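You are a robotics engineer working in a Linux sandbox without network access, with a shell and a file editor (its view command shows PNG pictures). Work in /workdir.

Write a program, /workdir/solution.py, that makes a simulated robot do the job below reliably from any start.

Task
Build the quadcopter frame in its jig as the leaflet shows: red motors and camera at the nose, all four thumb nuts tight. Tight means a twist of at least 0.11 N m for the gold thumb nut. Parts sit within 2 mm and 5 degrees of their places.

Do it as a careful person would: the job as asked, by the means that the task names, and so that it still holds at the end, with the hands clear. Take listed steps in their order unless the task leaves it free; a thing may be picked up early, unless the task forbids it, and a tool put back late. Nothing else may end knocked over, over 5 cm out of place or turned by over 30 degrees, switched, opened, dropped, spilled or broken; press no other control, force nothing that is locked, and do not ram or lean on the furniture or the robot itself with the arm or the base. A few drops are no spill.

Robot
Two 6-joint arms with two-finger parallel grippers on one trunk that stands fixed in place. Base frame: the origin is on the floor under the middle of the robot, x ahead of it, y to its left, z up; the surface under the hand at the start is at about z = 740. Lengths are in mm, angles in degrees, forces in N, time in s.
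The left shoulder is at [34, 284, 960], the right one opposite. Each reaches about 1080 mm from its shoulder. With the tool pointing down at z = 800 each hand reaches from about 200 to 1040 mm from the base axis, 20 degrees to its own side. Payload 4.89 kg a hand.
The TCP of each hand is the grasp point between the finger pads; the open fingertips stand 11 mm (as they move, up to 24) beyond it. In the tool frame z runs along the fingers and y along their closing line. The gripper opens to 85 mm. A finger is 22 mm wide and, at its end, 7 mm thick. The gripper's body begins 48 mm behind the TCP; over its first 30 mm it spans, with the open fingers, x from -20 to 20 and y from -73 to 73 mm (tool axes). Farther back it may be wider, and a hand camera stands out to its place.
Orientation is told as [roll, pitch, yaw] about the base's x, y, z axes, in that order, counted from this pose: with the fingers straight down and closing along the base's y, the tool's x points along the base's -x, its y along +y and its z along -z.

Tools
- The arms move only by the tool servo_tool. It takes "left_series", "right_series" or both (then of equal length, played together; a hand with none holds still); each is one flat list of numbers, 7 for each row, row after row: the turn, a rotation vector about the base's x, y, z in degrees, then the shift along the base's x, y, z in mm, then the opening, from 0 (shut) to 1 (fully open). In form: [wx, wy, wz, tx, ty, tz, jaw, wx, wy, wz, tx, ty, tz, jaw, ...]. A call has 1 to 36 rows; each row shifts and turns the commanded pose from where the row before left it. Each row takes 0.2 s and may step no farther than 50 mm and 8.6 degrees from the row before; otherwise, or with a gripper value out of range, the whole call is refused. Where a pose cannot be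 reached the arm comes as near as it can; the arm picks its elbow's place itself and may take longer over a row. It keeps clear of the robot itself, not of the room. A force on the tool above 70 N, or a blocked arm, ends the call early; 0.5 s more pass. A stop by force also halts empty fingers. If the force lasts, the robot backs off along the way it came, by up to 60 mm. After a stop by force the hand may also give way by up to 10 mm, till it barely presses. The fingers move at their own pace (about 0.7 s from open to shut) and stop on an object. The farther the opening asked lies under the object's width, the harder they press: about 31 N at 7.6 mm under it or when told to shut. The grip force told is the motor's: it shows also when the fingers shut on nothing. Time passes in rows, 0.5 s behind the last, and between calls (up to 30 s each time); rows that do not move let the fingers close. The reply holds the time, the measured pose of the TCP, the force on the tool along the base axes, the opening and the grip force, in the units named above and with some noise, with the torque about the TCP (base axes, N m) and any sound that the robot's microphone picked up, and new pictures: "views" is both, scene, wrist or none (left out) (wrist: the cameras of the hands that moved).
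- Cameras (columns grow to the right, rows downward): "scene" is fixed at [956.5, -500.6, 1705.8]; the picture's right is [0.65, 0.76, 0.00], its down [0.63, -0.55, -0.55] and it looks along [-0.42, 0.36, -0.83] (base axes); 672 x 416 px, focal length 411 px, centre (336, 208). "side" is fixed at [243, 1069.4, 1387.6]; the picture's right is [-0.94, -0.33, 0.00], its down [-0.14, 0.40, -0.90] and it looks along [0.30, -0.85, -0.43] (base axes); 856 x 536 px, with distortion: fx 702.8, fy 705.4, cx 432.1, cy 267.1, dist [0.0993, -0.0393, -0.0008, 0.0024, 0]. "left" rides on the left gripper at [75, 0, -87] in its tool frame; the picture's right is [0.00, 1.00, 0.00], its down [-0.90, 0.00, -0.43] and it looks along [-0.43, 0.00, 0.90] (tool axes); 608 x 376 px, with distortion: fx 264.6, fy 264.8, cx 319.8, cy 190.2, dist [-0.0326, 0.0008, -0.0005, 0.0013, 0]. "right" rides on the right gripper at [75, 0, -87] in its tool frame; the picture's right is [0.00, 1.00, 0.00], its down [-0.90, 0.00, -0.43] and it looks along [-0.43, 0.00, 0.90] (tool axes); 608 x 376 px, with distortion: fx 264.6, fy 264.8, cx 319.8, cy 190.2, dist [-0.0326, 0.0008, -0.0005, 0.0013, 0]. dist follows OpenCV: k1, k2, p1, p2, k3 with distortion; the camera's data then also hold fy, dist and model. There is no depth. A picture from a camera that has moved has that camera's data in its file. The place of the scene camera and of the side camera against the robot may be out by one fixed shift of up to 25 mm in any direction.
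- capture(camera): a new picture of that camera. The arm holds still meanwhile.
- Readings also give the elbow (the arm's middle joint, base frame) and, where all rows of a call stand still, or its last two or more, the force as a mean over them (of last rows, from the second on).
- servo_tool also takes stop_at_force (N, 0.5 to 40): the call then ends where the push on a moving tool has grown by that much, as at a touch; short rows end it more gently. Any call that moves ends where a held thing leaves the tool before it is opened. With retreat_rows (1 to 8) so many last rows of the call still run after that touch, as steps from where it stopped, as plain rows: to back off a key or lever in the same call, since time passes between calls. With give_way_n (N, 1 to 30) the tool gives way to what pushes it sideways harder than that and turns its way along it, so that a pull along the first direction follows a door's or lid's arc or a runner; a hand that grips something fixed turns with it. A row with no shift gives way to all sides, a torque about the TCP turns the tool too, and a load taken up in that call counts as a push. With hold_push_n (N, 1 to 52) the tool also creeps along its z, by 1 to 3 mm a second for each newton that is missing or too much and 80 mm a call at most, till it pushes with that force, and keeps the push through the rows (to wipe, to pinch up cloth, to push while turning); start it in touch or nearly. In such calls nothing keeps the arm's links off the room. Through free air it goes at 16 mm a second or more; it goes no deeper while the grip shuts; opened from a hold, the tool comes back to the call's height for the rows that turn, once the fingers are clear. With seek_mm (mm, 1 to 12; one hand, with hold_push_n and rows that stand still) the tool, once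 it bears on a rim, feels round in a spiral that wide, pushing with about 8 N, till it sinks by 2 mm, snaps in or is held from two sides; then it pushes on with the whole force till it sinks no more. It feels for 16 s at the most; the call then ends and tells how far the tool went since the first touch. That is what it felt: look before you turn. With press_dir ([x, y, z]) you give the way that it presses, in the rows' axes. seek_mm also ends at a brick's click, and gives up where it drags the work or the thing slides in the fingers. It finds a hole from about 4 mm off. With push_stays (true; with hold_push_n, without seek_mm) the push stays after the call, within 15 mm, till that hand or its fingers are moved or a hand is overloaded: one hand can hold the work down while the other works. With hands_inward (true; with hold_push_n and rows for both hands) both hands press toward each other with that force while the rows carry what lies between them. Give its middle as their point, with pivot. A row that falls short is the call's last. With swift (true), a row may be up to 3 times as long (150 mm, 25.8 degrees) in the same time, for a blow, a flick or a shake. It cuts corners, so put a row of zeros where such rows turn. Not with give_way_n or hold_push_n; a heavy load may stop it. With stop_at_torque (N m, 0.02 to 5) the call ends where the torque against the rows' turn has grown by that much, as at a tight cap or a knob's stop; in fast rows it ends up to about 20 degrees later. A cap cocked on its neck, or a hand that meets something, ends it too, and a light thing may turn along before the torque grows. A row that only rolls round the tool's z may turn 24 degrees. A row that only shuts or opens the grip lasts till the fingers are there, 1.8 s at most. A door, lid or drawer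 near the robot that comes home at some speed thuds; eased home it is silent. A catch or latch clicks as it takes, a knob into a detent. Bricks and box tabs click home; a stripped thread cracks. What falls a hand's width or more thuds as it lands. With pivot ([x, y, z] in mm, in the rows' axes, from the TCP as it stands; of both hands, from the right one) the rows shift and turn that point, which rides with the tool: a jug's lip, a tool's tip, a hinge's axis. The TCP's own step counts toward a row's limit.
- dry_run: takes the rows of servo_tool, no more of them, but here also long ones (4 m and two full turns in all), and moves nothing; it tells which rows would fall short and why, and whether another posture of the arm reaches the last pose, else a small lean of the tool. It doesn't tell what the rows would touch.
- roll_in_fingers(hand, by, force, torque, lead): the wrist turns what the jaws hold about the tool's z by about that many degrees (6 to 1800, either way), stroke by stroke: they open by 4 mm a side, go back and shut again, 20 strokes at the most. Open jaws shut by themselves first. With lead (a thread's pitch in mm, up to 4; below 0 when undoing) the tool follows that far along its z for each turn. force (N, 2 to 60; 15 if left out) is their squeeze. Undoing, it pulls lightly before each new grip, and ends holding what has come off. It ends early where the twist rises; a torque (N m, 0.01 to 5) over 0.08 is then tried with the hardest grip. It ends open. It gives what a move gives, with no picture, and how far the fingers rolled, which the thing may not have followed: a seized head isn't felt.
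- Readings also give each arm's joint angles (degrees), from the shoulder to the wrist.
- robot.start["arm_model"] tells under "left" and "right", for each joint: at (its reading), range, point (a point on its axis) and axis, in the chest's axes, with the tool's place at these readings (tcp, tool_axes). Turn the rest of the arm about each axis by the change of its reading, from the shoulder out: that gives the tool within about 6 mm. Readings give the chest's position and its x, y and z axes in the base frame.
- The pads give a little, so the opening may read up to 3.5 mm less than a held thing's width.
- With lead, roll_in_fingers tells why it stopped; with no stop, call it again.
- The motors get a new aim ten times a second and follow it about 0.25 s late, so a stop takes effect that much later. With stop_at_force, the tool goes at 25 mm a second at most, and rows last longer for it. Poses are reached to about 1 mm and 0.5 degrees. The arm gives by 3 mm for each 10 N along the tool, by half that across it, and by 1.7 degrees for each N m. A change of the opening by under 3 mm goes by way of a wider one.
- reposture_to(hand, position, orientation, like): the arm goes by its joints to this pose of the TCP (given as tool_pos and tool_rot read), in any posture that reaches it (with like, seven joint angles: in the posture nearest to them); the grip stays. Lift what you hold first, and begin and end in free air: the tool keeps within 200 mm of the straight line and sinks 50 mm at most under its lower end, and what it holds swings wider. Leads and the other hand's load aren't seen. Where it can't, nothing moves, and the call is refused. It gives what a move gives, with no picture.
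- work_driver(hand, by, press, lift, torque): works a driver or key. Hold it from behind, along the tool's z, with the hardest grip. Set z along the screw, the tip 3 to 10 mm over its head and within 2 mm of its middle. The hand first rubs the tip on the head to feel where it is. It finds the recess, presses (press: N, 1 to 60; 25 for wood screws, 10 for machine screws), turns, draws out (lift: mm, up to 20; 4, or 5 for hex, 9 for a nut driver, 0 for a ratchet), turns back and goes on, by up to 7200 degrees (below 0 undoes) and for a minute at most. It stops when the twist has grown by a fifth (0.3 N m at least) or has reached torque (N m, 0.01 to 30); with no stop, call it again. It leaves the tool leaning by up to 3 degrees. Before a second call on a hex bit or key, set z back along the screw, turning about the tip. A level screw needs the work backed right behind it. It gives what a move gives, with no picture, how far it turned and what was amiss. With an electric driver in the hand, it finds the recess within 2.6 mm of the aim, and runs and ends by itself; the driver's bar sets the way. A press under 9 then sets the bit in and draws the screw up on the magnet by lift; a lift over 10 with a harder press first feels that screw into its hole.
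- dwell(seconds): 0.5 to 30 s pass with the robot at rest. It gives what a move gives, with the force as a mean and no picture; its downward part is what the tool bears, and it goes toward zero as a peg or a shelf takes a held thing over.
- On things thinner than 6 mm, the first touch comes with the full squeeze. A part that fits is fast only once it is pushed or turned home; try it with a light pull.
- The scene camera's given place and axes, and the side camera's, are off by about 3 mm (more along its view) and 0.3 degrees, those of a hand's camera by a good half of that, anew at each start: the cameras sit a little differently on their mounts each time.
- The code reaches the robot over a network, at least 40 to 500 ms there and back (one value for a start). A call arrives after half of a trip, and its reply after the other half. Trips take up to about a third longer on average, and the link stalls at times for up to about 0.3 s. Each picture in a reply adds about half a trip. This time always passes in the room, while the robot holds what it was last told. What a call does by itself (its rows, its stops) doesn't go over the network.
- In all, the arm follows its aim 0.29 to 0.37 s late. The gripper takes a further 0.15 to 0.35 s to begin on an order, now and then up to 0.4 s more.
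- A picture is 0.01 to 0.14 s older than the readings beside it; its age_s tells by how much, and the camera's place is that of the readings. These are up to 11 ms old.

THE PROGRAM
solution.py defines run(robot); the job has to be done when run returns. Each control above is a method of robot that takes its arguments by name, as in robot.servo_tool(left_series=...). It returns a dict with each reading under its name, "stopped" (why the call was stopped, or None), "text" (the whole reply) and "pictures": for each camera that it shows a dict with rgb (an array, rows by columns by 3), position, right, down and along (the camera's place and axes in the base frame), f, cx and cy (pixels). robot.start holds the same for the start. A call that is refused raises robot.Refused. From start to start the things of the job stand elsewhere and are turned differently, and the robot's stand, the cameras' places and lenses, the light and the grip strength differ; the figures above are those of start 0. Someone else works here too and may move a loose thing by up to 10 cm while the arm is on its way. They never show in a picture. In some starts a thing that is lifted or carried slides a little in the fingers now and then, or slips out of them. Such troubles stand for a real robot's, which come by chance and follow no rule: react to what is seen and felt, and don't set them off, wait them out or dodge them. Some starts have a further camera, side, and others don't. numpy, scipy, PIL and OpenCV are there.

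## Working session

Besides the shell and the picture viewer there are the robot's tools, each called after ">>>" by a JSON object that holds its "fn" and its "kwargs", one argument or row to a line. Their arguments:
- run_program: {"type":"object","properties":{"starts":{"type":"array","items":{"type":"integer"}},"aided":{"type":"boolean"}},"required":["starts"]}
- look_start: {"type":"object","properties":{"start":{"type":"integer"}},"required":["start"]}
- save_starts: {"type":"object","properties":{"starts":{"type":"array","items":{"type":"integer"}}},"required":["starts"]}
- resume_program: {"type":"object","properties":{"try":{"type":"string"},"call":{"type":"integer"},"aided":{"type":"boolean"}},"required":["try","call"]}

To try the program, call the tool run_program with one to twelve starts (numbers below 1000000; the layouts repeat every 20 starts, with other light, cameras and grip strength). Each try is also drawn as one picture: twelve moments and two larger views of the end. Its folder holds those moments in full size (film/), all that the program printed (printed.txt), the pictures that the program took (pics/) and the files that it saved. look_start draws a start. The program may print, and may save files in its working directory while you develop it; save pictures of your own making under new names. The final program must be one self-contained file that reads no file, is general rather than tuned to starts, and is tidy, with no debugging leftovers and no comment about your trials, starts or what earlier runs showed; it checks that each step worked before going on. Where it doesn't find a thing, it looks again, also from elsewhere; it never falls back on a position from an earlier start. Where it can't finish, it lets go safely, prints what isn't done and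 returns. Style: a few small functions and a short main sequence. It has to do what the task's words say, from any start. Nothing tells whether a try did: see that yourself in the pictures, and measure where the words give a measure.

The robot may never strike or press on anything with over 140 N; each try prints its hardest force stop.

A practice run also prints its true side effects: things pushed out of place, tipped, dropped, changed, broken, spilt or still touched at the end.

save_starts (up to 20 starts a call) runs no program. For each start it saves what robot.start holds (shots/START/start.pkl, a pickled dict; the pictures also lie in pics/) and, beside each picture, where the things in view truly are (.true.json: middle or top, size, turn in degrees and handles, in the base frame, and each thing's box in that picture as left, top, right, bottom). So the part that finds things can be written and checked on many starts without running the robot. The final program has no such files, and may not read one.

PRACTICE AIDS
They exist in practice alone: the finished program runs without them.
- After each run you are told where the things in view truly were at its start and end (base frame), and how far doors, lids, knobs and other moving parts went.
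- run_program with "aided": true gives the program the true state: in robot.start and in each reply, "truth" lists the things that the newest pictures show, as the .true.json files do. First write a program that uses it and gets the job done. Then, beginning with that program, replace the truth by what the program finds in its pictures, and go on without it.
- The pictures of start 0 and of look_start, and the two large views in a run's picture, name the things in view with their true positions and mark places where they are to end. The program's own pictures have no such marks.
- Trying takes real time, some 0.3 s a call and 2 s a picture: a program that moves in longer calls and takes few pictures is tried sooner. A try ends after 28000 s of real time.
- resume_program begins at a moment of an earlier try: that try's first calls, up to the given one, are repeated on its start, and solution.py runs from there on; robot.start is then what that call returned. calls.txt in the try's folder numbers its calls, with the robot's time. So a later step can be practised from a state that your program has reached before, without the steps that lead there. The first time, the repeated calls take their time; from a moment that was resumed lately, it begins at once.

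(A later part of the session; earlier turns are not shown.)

View /workdir/my/scenes_a.png

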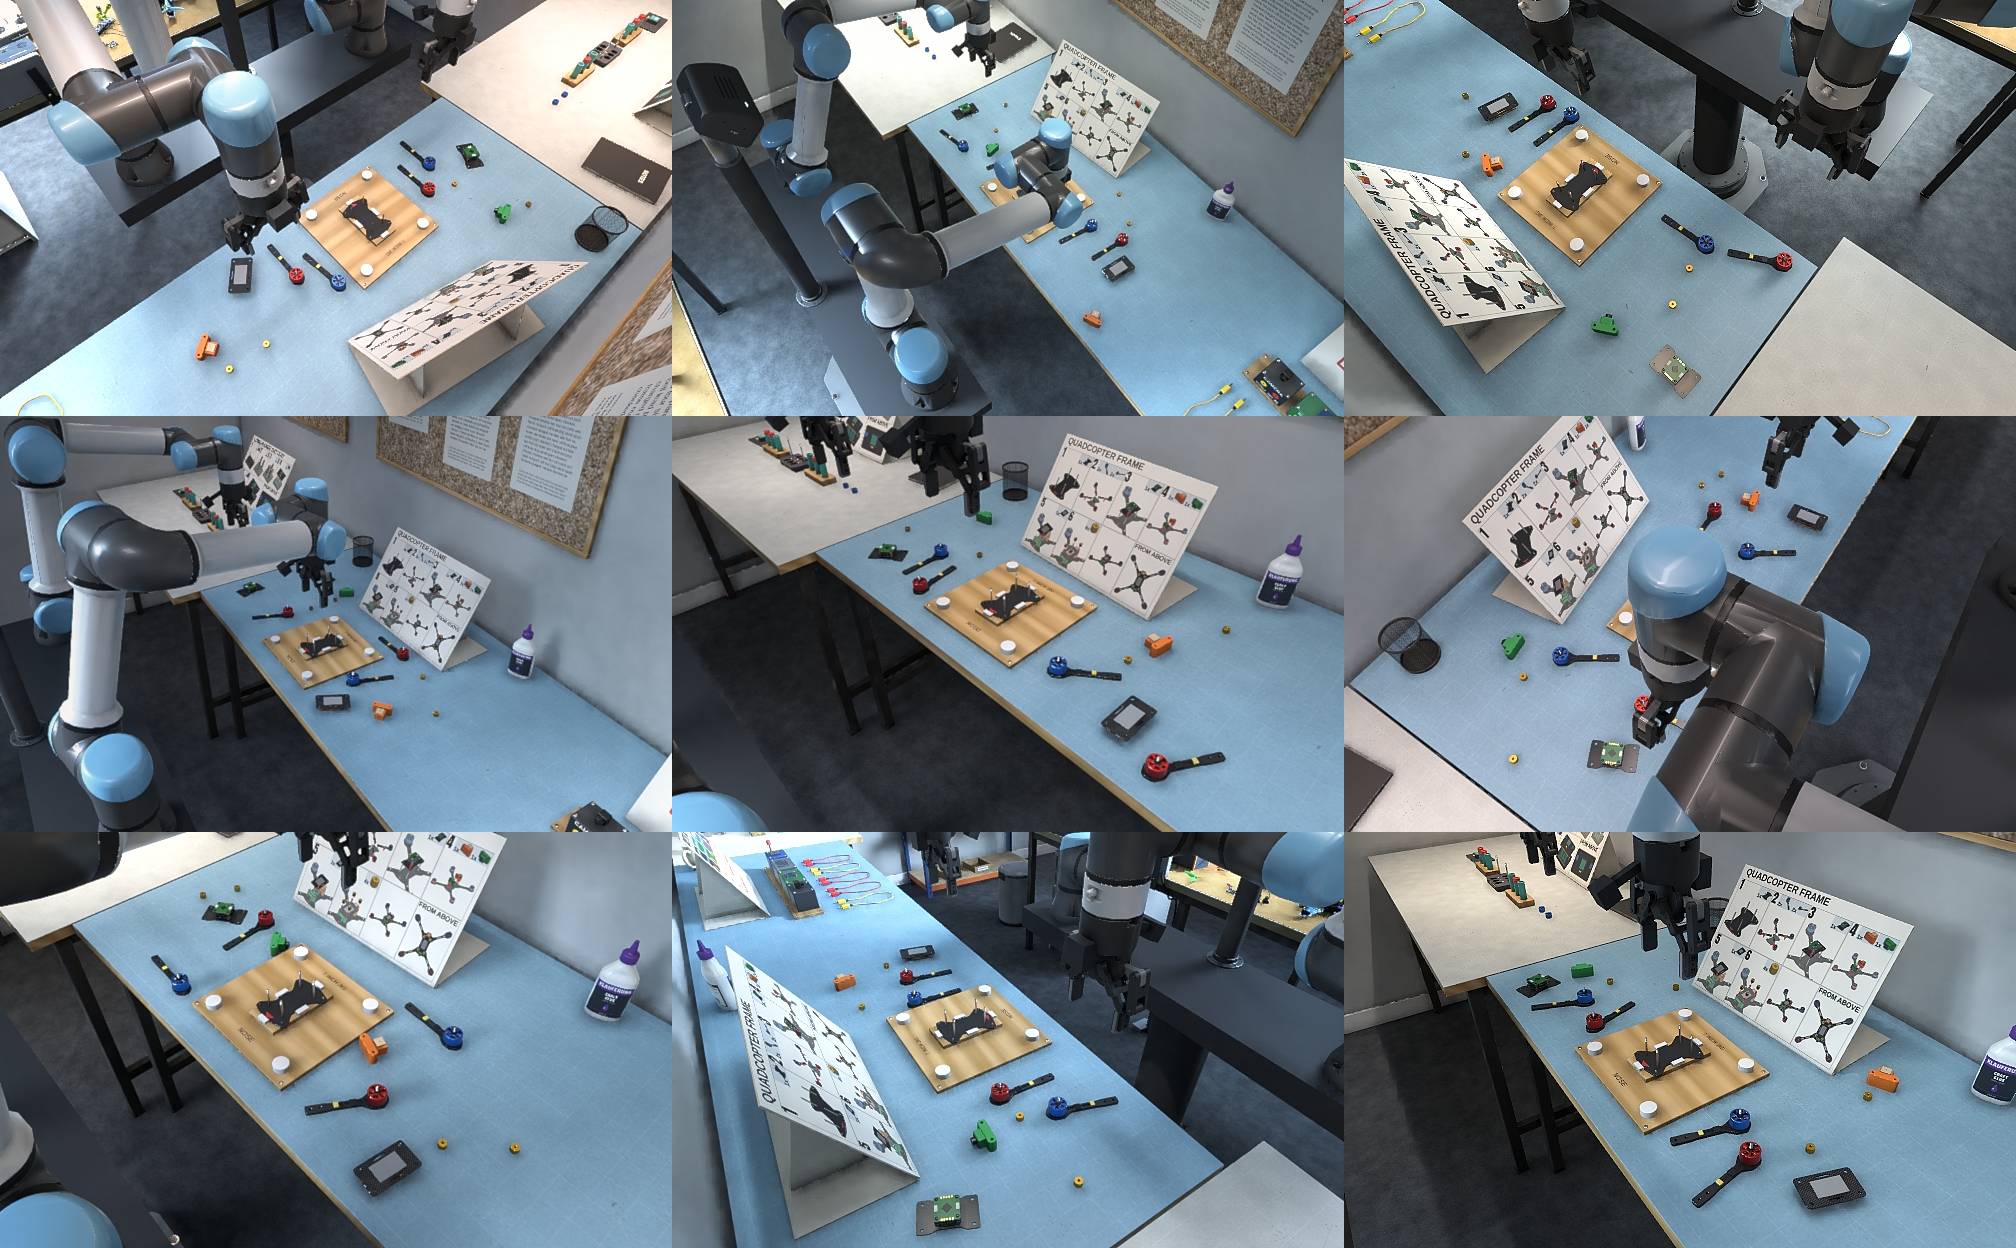

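View /workdir/my/leaf.png

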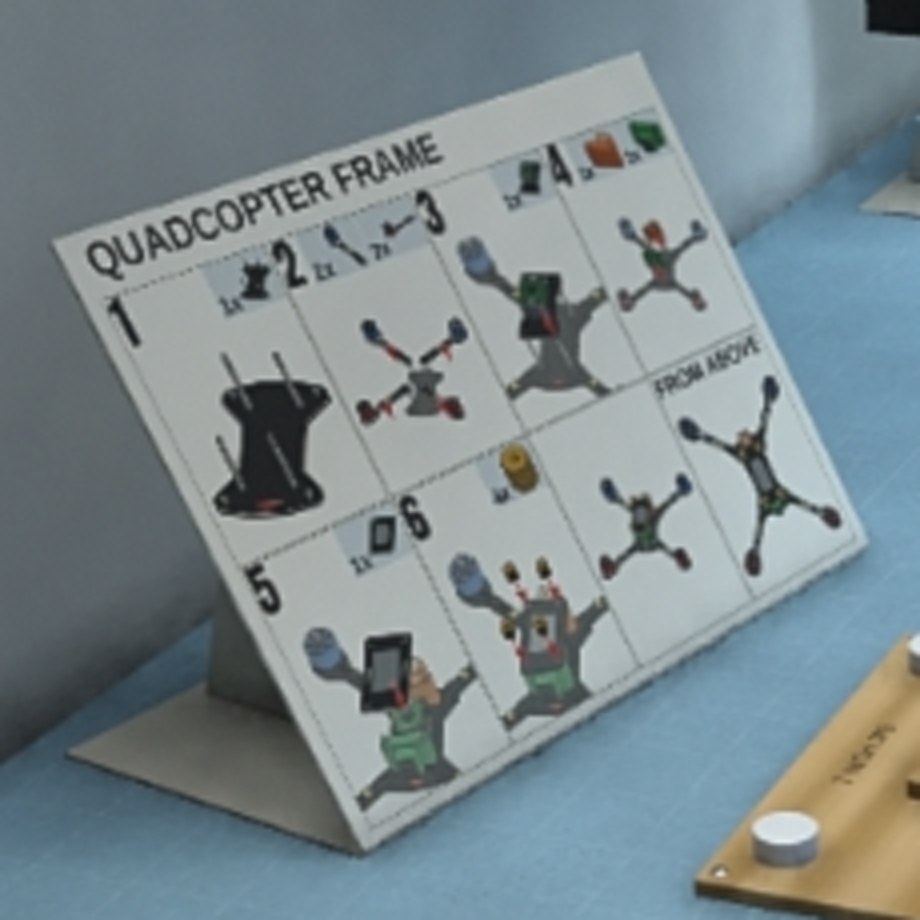

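```bash
cd /workdir && cat > base.py <<'E'
import numpy as np, pickle, time
from scipy.spatial.transform import Rotation as Rot
DOWN=np.diag([-1.,1.,-1.])
def rpy(r,p,y): return Rot.from_euler('xyz',[r,p,y],degrees=True).as_matrix()
class Hand:
    def __init__(s,robot,name):
        s.robot,s.name=robot,name; s.jaw=1.0; s.take(robot.start)
    def take(s,r):
        s.r=r; n=s.name
        if n+'_tool_pos' in r:
            s.p=np.array(r[n+'_tool_pos'],float); s.R=rpy(*r[n+'_tool_rot'])
            s.F=np.array(r[n+'_ft_force'],float); s.w=r[n+'_width']
        return r
    def rows(s,rows,**k):
        return s.take(s.robot.servo_tool(**{s.name+'_series':[float(v) for r in rows for v in r]},**k))
    def move(s,p=None,R=None,jaw=None,step=40,still=0,**k):
        p=s.p if p is None else np.array(p,float); R=s.R if R is None else R
        if jaw is not None: s.jaw=jaw
        d=p-s.p; w=Rot.from_matrix(R@s.R.T).as_rotvec(degrees=True)
        n=int(max(1,np.ceil(np.linalg.norm(d)/step),np.ceil(np.linalg.norm(w)/8)))
        return s.rows([[*(w/n),*(d/n),s.jaw]]*n+[[0]*6+[s.jaw]]*still,**k)
    def shot(s):
        return s.robot.capture(camera=s.name)['pictures'][s.name]
    def view(s,target,dist,R):
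        T=R@DOWN
        al=T@np.array([-.43,0,.903]); cam=np.array(target)-al*dist
        return s.move(cam-T@np.array([75,0,-87.]),R)
E
cat > ex1.py <<'E'
def run(robot):
    L,R=Hand(robot,'left'),Hand(robot,'right')
    out={}
    def snap(h,n):
        out[n]=h.shot(); print(n,h.r['t'],h.p,h.r[h.name+'_tool_rot'],h.r['stopped'])
    print(robot.start['truth'])
    r=R.move([560,-450,1100],rpy(0,0,0)); print(r['text']); print(r.keys())
    # leaflet
    for i,y in enumerate((60,-60,-180)):
        L.move([760,y,1060],rpy(0,-25,0)); snap(L,f'leaf{i}')
    L.move([700,-60,1060],rpy(0,0,0))
    L.move([600,-60,950],rpy(0,0,0)); snap(L,'jig_hi')
    for yaw in (0,-45,-90,45,90):
        Rz=rpy(0,0,yaw)
        L.move(np.array([578,-60,840])+Rz@[40,0,0],Rz); snap(L,f'jig{yaw}')
    L.move([578,-60,900],rpy(0,0,0))
    for n,c in (('arm',[569,144]),('stack',[612,338]),('cam',[800,232]),('nut',[652,217])):
        L.move([*c,870],rpy(0,0,0))
        for yaw in (0,-60,60,120):
            Rz=rpy(0,0,yaw)
            L.move(np.array([*c,810 if n=='arm' else 800])+Rz@[25,0,0],Rz); snap(L,f'{n}{yaw}')
        L.move([*c,870],rpy(0,0,0))
    L.move([560,400,1050],rpy(0,0,0))
    for n,c in (('deck',[489,-404]),('tail',[589,-558])):
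        R.move([*c,870],rpy(0,0,0))
        for yaw in (0,60,-60,-120):
            Rz=rpy(0,0,yaw)
            R.move(np.array([*c,800])+Rz@[25,0,0],Rz); snap(R,f'{n}{yaw}')
        R.move([*c,870],rpy(0,0,0))
    print(robot.capture(camera='right'))
    pickle.dump(out,open('ex1.pkl','wb'))
E
cat base.py ex1.py > solution.py
```

```text
(no output)
```

>>> {"fn": "run_program", "kwargs": {
  "starts": [0],
  "aided": true
}}

```text
start 0: the program ran to its end; ended at 130 s after 83 calls; force stops 0; side effects: none; picture: runs/002_start0/film.png
truly, at the start (base frame, mm): red motor arm middle [569.0, 144.0, 760.0], turned -2.0 degrees; red motor arm middle [532.0, -301.0, 760.0], turned 0.0 degrees; blue motor arm middle [613.0, -240.0, 760.0], turned 6.0 degrees; blue motor arm middle [507.0, 217.0, 760.0], turned -3.0 degrees; flight stack plate middle [612.0, 338.0, 751.0], turned 62.0 degrees; green camera mount middle [800.0, 232.0, 753.0], turned -68.0 degrees; orange tail mount middle [589.0, -558.0, 753.0], turned -50.0 degrees; top deck middle [489.0, -404.0, 756.0], turned -128.0 degrees; gold thumb nut middle [833.0, 315.0, 746.0], turned -117.0 degrees; gold thumb nut middle [652.0, 217.0, 746.0], turned -56.0 degrees; gold thumb nut middle [666.0, -454.0, 746.0], turned 130.0 degrees; gold thumb nut middle [657.0, -547.0, 746.0], turned 166.0 degrees; plate rest middle [489.0, -404.0, 747.0], turned -128.0 degrees; bottom plate middle [578.0, -60.0, 783.0], turned -90.0 degrees
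truly, at the end (base frame, mm): red motor arm middle [569.0, 144.0, 760.0], turned -2.0 degrees; red motor arm middle [532.0, -301.0, 760.0], turned 0.0 degrees; blue motor arm middle [613.0, -240.0, 760.0], turned 6.0 degrees; blue motor arm middle [507.0, 217.0, 760.0], turned -3.0 degrees; flight stack plate middle [612.0, 338.0, 751.0], turned 62.0 degrees; green camera mount middle [800.0, 232.0, 753.0], turned -68.0 degrees; orange tail mount middle [589.0, -558.0, 753.0], turned -50.0 degrees; top deck middle [489.0, -404.0, 756.0], turned -128.0 degrees; gold thumb nut middle [833.0, 315.0, 746.0], turned -117.0 degrees; gold thumb nut middle [652.0, 217.0, 746.0], turned -56.0 degrees; gold thumb nut middle [666.0, -454.0, 746.0], turned 130.0 degrees; gold thumb nut middle [657.0, -547.0, 746.0], turned 166.0 degrees; plate rest middle [489.0, -404.0, 747.0], turned -128.0 degrees
2.0, 753.0], 'size': [55.0, 37.0, 26.0], 'yaw': -68.0, 'tilt': 0, 'foot_top_z': [740.0, 766.0]}, {'name': 'orange tail mount', 'centre': [589.0, -558.0, 753.0], 'size': [55.0, 40.0, 26.0], 'yaw': -50.0, 'tilt': 0, 'foot_top_z': [740.0, 766.0]}, {'name': 'top deck', 'centre': [489.0, -404.0, 756.0], 'size': [54.0, 94.0, 4.0], 'yaw': -128.0, 'tilt': 0, 'foot_top_z': [754.0, 758.0]}, {'name': 'gold thumb nut', 'centre': [833.0, 315.0, 746.0], 'size': [15.0, 15.0, 12.0], 'yaw': -117.0, 'tilt': 0, 'foot_top_z': [740.0, 752.0]}, {'name': 'gold thumb nut', 'centre': [652.0, 217.0, 746.0], 'size': [15.0, 15.0, 12.0], 'yaw': -56.0, 'tilt': 0, 'foot_top_z': [740.0, 752.0]}, {'name': 'gold thumb nut', 'centre': [666.0, -454.0, 746.0], 'size': [15.0, 15.0, 12.0], 'yaw': 130.0, 'tilt': 0, 'foot_top_z': [740.0, 752.0]}, {'name': 'gold thumb nut', 'centre': [657.0, -547.0, 746.0], 'size': [15.0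, 15.0, 12.0], 'yaw': 166.0, 'tilt': 0, 'foot_top_z': [740.0, 752.0]}, {'name': 'plate rest', 'centre': [489.0, -404.0, 747.0], 'size': [40.0, 76.0, 14.0], 'yaw': -128.0, 'tilt': 0, 'foot_top_z': [740.0, 754.0]}], 'pictures': {'right': {'position': array([ 511.7, -557.3,  957.5]), 'right': array([-0.0019,  1.    ,  0.0018]), 'down': array([0.9014, 0.001 , 0.433 ]), 'along': array([ 0.433 ,  0.0024, -0.9014]), 'f': 264.6, 'cx': 319.8, 'cy': 190.2, 'fy': 264.8, 'dist': array([-0.0326,  0.0008, -0.0005,  0.0013,  0.    ]), 'model': 'radial', 'age_s': 0.034, 'rgb': array([[[194, 237, 255],
        [194, 237, 255],
        [195, 238, 255],
        ...,
        [ 49,  51,  57],
        [ 45,  47,  52],
        [ 40,  41,  45]],

       [[192, 235, 254],
        [194, 237, 255],
        [193, 236, 255],
        ...,
        [ 58,  61,  67],
        [ 54,  57,  62],
        [ 48,  50,  55]],

       [[192, 236, 254],
        [193, 236, 255],
        [194, 237, 255],
        ...,
        [ 65,  68,  74],
        [ 58,  61,  67],
        [ 54,  56,  62]],

       ...,

       [[251, 249, 250],
        [252, 248, 250],
        [252, 248, 250],
        ...,
        [ 41,  46,  53],
        [ 41,  46,  53],
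        [ 41,  46,  52]],

       [[251, 249, 250],
        [252, 249, 250],
        [251, 247, 249],
        ...,
        [ 42,  47,  54],
        [ 42,  47,  54],
        [ 42,  47,  53]],

       [[251, 249, 250],
        [251, 248, 249],
        [250, 247, 249],
        ...,
        [ 42,  48,  54],
        [ 42,  47,  53],
        [ 41,  46,  52]]], shape=(376, 608, 3), dtype=uint8)}}}
```

```bash
cd /workdir && ls runs/002_start0 runs/002_start0/* | head -90; cut -c1-400 runs/002_start0/printed.txt | head -70; head -20 runs/002_start0/calls.txt
```

```text
runs/002_start0/calls.txt
runs/002_start0/ex1.pkl
runs/002_start0/film.png
runs/002_start0/printed.txt
runs/002_start0/solution.py

runs/002_start0:
calls.txt
ex1.pkl
film
film.png
pics
printed.txt
solution.py

runs/002_start0/film:
00_0s.png
01_11s.png
02_24s.png
03_38s.png
04_50s.png
05_63s.png
06_71s.png
07_83s.png
08_97s.png
09_109s.png
10_123s.png
11_130s.png

runs/002_start0/pics:
000_left.json
000_left.png
000_right.json
000_right.png
000_scene.json
000_scene.png
000_side.json
000_side.png
003_left.json
003_left.png
006_left.json
006_left.png
008_left.json
008_left.png
012_left.json
012_left.png
014_left.json
014_left.png
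016_left.json
016_left.png
019_left.json
019_left.png
021_left.json
021_left.png
024_left.json
024_left.png
029_left.json
029_left.png
031_left.json
031_left.png
034_left.json
034_left.png
036_left.json
036_left.png
041_left.json
041_left.png
044_left.json
044_left.png
046_left.json
046_left.png
049_left.json
049_left.png
054_left.json
054_left.png
056_left.json
056_left.png
059_left.json
059_left.png
061_left.json
061_left.png
066_left.json
066_left.png
069_left.json
069_left.png
071_left.json
071_left.png
074_left.json
074_left.png
080_right.json
080_right.png
[{'name': 'red motor arm', 'centre': [569.0, 144.0, 760.0], 'size': [142.0, 34.0, 41.0], 'yaw': -2.0, 'tilt': 0, 'foot_top_z': [740.0, 781.0]}, {'name': 'red motor arm', 'centre': [532.0, -301.0, 760.0], 'size': [142.0, 34.0, 41.0], 'yaw': 0.0, 'tilt': 0, 'foot_top_z': [740.0, 781.0]}, {'name': 'blue motor arm', 'centre': [613.0, -240.0, 760.0], 'size': [142.0, 34.0, 41.0], 'yaw': 6.0, 'tilt': 0, 
t: 2.1
left_tool_pos: [525.7, 194.4, 1079.5]
left_tool_rot: [0.0, 0.0, 0.0]
left_ft_force: [0.2, 0.4, 0.1]
left_wrist_torque: [-0.01, 0.03, -0.02]
left_width: 85.1
left_grasp_force: 0.0
left_joint angles: [10.8, 1.8, 0.0, 97.5, 99.3, 90.0, 10.8]
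left_elbow: [68.9, 411.5, 1385.2]
right_tool_pos: [560.2, -451.4, 1100.4]
right_tool_rot: [-0.2, -0.1, 0.0]
right_ft_force: [0.3, 0.9, -0.6]
right_wrist_torque: [0.02, -0.01, -0.01]
right_width: 85.2
right_grasp_force: 0.2
right_joint angles: [-19.0, -1.0, 0.0, 97.2, 96.4, 90.1, -19.0]
right_elbow: [54.8, -410.7, 1384.7]
right joints allow a turn about the tool's z of: [190.0, -150.0]
chest position: [0.0, -0.1, 959.9]
chest axes: [[1.0, 0.0, 0.0], [0.0, 1.0, 0.0], [0.0, 0.0, 1.0]]
dict_keys(['stopped', 'text', 't', 'left_tool_pos', 'left_tool_rot', 'left_ft_force', 'left_wrist_torque', 'left_width', 'left_grasp_force', 'left_joint angles', 'left_elbow', 'right_tool_pos', 'right_tool_rot', 'right_ft_force', 'right_wrist_torque', 'right_width', 'right_grasp_force', 'right_joint angles', 'right_elbow', "right joints allow a turn about the tool's z of", 'chest position', 'chest
leaf0 4.3 [ 761.5   62.1 1059.8] [0.0, -24.7, 0.2] None
leaf1 6.1 [ 759.1  -61.2 1058.6] [0.2, -25.4, -0.4] None
leaf2 7.7 [ 762.  -177.6 1062. ] [0.0, -24.7, 0.2] None
jig_hi 11.2 [597.7 -62.8 951.3] [-0.3, 0.1, 0.1] None
jig0 12.8 [617.2 -59.  840.5] [0.2, 0.0, 0.0] None
jig-45 15.0 [605.8 -89.6 839.5] [0.2, 0.0, -45.3] None
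jig-90 17.3 [579.9 -99.2 841.4] [-0.3, 0.1, -89.9] None
jig45 21.7 [605.  -30.6 840.1] [-0.1, 0.0, 45.1] None
jig90 23.9 [577.9 -20.2 839.6] [0.2, -0.1, 90.0] None
arm0 30.7 [596.4 145.8 809. ] [0.1, 0.5, 0.4] None
arm-60 33.3 [581.7 119.1 812.5] [0.0, -0.2, -60.4] None
arm60 37.5 [582.1 165.3 808.4] [0.2, 0.0, 60.2] None
arm120 40.2 [555.4 166.1 809.8] [0.1, 0.0, 119.9] None
stack0 47.3 [636.5 337.2 800.2] [0.2, 0.4, 0.1] None
stack-60 49.9 [625.6 317.9 801.3] [0.0, -0.2, -60.1] None
stack60 54.2 [623.5 360.8 799.5] [-0.1, -0.2, 59.8] None
stack120 56.8 [600.2 359.6 801.4] [-0.1, 0.1, 120.2] None
cam0 64.3 [826.2 231.8 801.1] [0.2, -0.1, -0.2] None
cam-60 66.9 [813.1 211.8 800.7] [-0.1, -0.1, -59.7] None
cam60 70.9 [813.5 253.6 801.3] [-0.1, -0.2, 59.9] None
cam120 73.5 [787.8 253.7 798.9] [0.0, 0.2, 120.1] None
nut0 80.6 [675.4 218.5 799.1] [0.2, 0.2, 0.2] None
nut-60 83.2 [669.2 193.6 798.6] [-0.1, -0.2, -60.2] None
nut60 87.5 [664.5 238.3 799.1] [-0.1, 0.1, 59.8] None
nut120 90.1 [640.  238.1 799.9] [-0.1, 0.2, 120.1] None
deck0 100.0 [ 514.8 -404.4  800.7] [0.2, 0.2, 0.0] None
deck60 102.6 [ 498.4 -383.   799.9] [0.1, -0.3, 59.9] None
deck-60 106.7 [ 500.7 -423.9  799.7] [0.0, 0.1, -59.7] None
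deck-120 109.3 [ 477.4 -423.9  800.1] [-0.1, -0.1, -120.2] None
tail0 116.5 [ 615.9 -555.6  800.5] [0.1, 0.2, -0.1] None
tail60 119.1 [ 599.7 -536.3  800.7] [-0.2, -0.2, 60.0] None
tail-60 123.1 [ 600.4 -579.4  801.5] [-0.1, 0.1, -59.9] None
tail-120 125.8 [ 576.6 -580.   799.1] [0.0, 0.0, -119.8] None
{'stopped': None, 'text': 'taken', 'taken': '', 'truth': [{'name': 'red motor arm', 'centre': [569.0, 144.0, 760.0], 'size': [142.0, 34.0, 41.0], 'yaw': -2.0, 'tilt': 0, 'foot_top_z': [740.0, 781.0]}, {'name': 'red motor arm', 'centre': [532.0, -301.0, 760.0], 'size': [142.0, 34.0, 41.0], 'yaw': 0.0, 'tilt': 0, 'foot_top_z': [740.0, 781.0]}, {'name': 'blue motor arm', 'centre': [613.0, -240.0, 760
        [194, 237, 255],
        [195, 238, 255],
        ...,
        [ 49,  51,  57],
        [ 45,  47,  52],
        [ 40,  41,  45]],

       [[192, 235, 254],
        [194, 237, 255],
        [193, 236, 255],
        ...,
        [ 58,  61,  67],
        [ 54,  57,  62],
        [ 48,  50,  55]],
1 2.1 s servo_tool
2 4.3 s servo_tool
3 4.4 s capture
4 6.1 s servo_tool
5 6.2 s capture
6 7.7 s servo_tool
7 7.9 s capture
8 9.5 s servo_tool
9 11.2 s servo_tool
10 11.3 s capture
11 12.8 s servo_tool
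12 12.9 s capture
13 15.0 s servo_tool
14 15.2 s capture
15 17.3 s servo_tool
16 17.4 s capture
17 21.7 s servo_tool
18 21.8 s capture
19 23.9 s servo_tool
20 24.1 s capture
```

View /workdir/runs/002_start0/film.png

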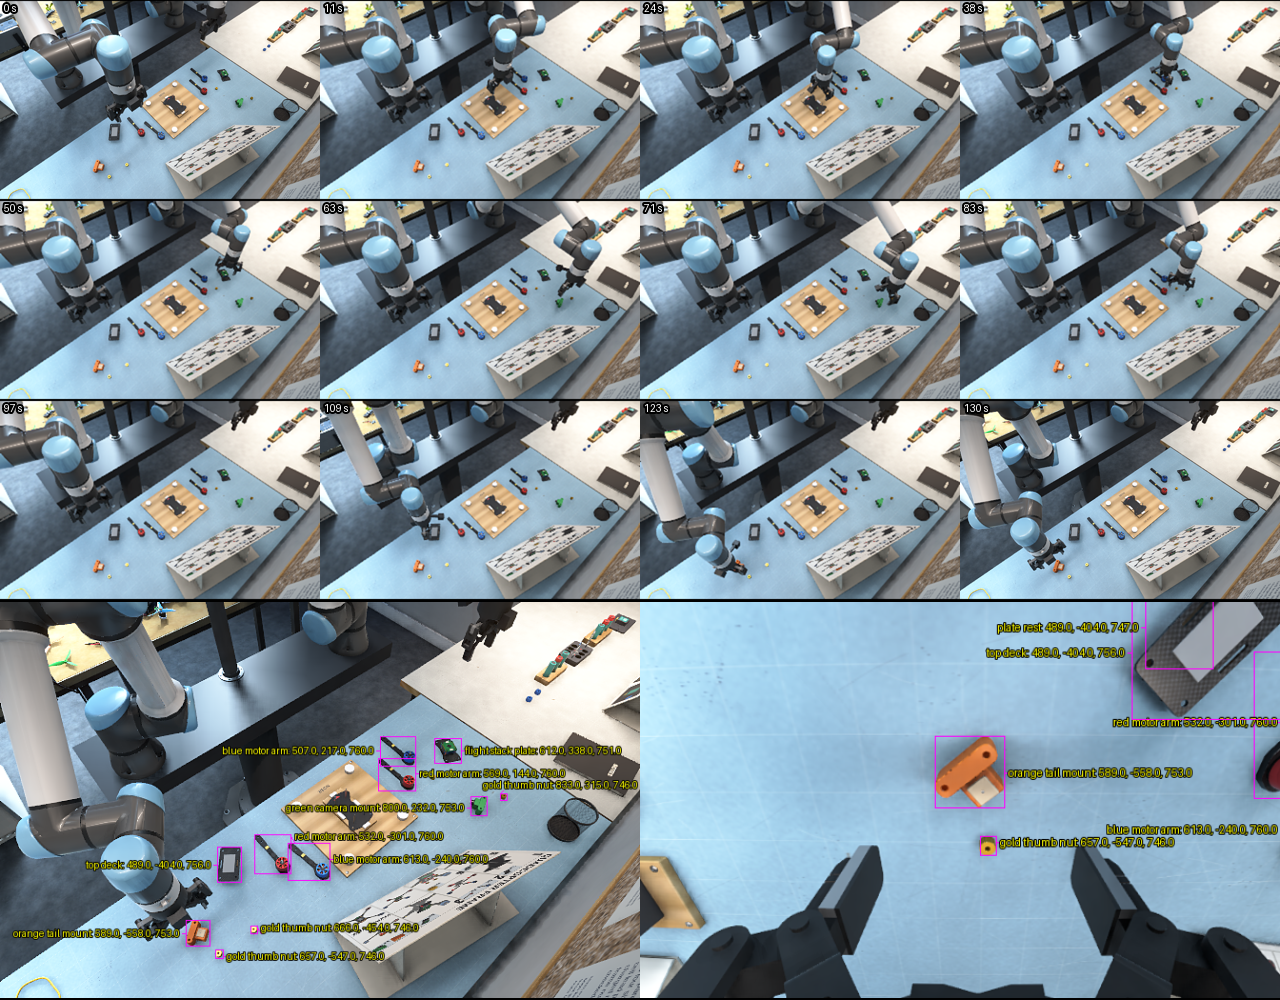

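```bash
cd /workdir && python3 -c "
import pickle,cv2,numpy as np
o=pickle.load(open('runs/002_start0/ex1.pkl','rb'))
def g(n,s=1.6): return cv2.resize(o[n]['rgb'][::-1,::-1,::-1],None,fx=s,fy=s,interpolation=cv2.INTER_CUBIC)
cv2.imwrite('my/leaf1.png',g('leaf1',3))
cv2.imwrite('my/jig.png',np.vstack([np.hstack([g('jig_hi'),g('jig0')]),np.hstack([g('jig-45'),g('jig90')])]))
"
```

```text
(no output)
```

View /workdir/my/leaf1.png

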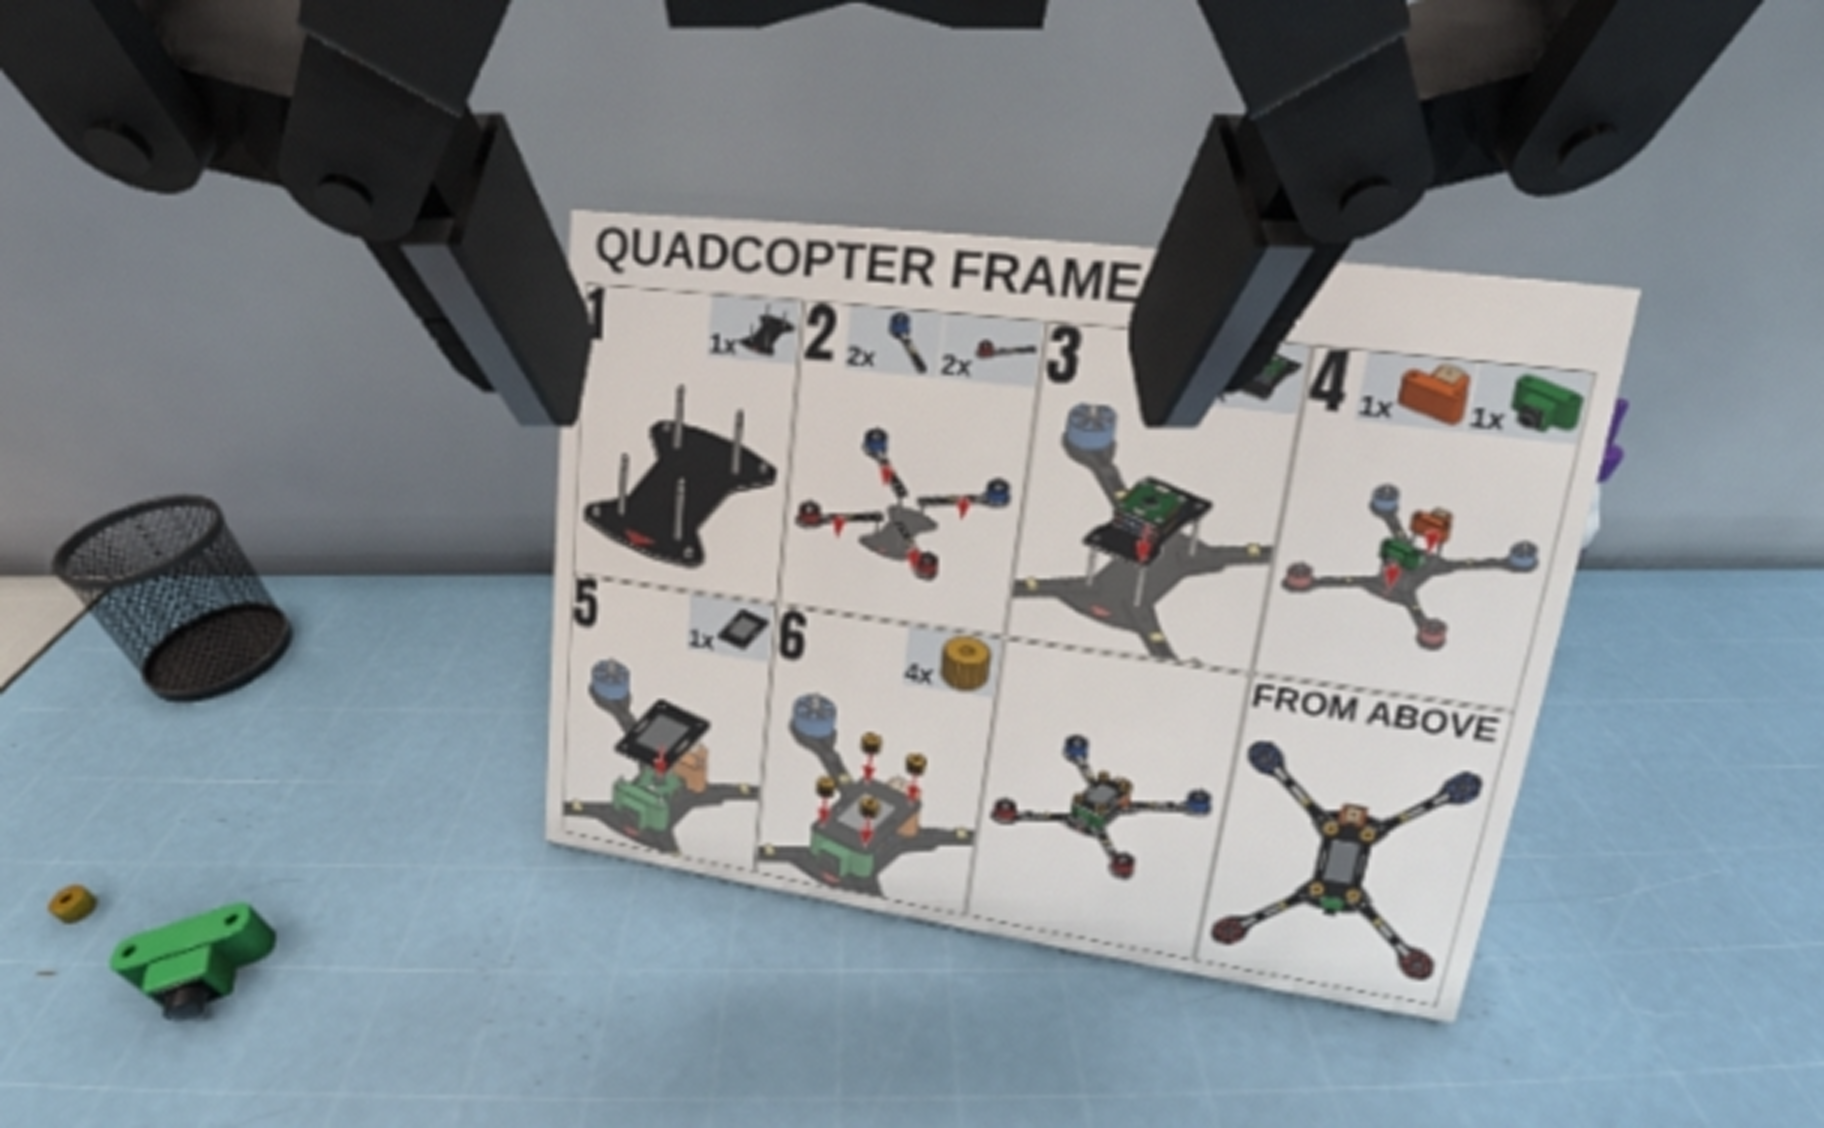

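View /workdir/my/jig.png

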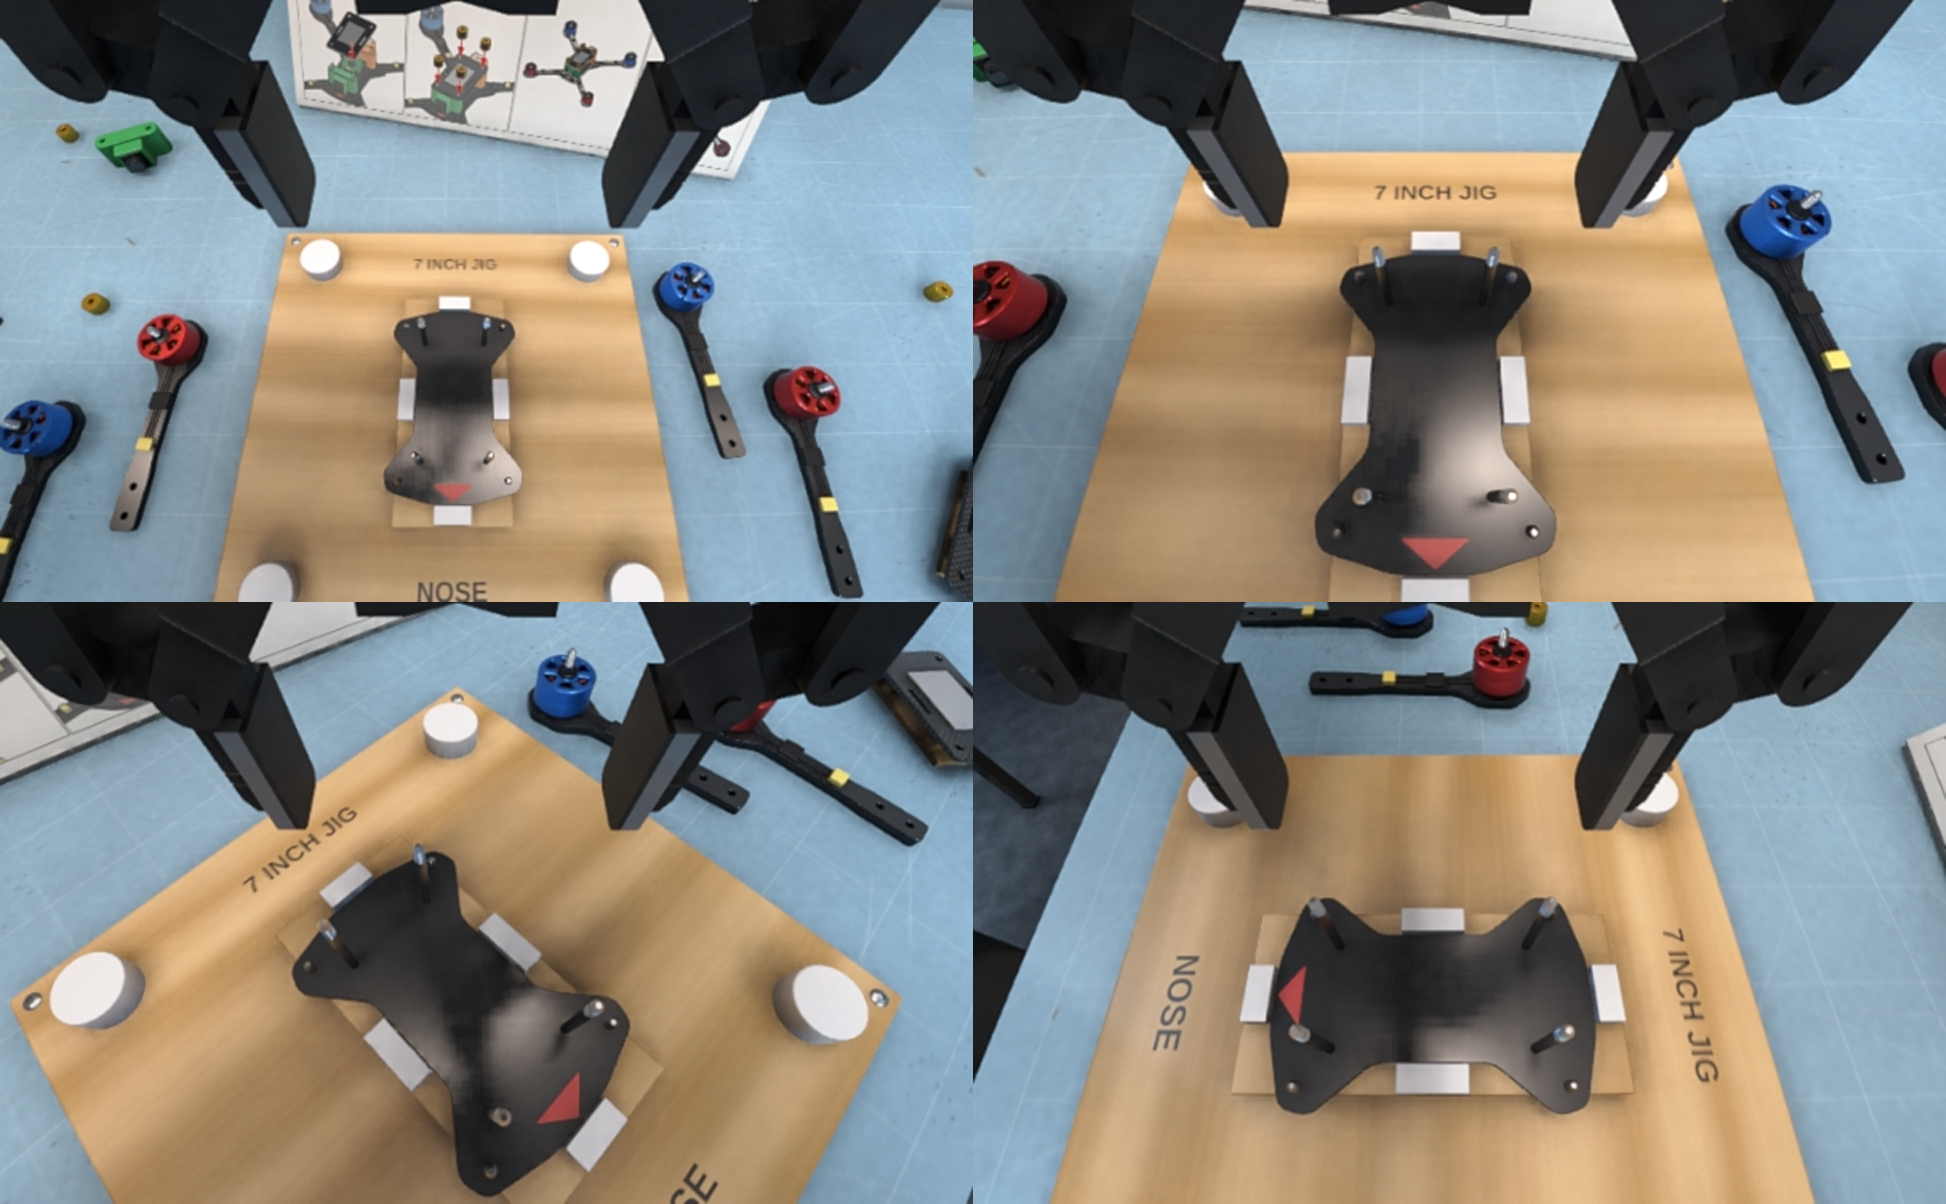

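```bash
cd /workdir && python3 -c "
import pickle,cv2,numpy as np
o=pickle.load(open('runs/002_start0/ex1.pkl','rb'))
def g(n,s=1.7): return cv2.resize(o[n]['rgb'][::-1,::-1,::-1][110:376,140:440],None,fx=s,fy=s,interpolation=cv2.INTER_CUBIC)
cv2.imwrite('my/p1.png',np.vstack([np.hstack([g(n+str(y)) for y in (0,-60,60,120)]) for n in ('arm','stack','cam')]))
cv2.imwrite('my/p2.png',np.vstack([np.hstack([g(n+str(y)) for y in (0,-60,60,120 if n=='nut' else -120)]) for n in ('nut','deck','tail')]))
"
```

```text
(no output)
```

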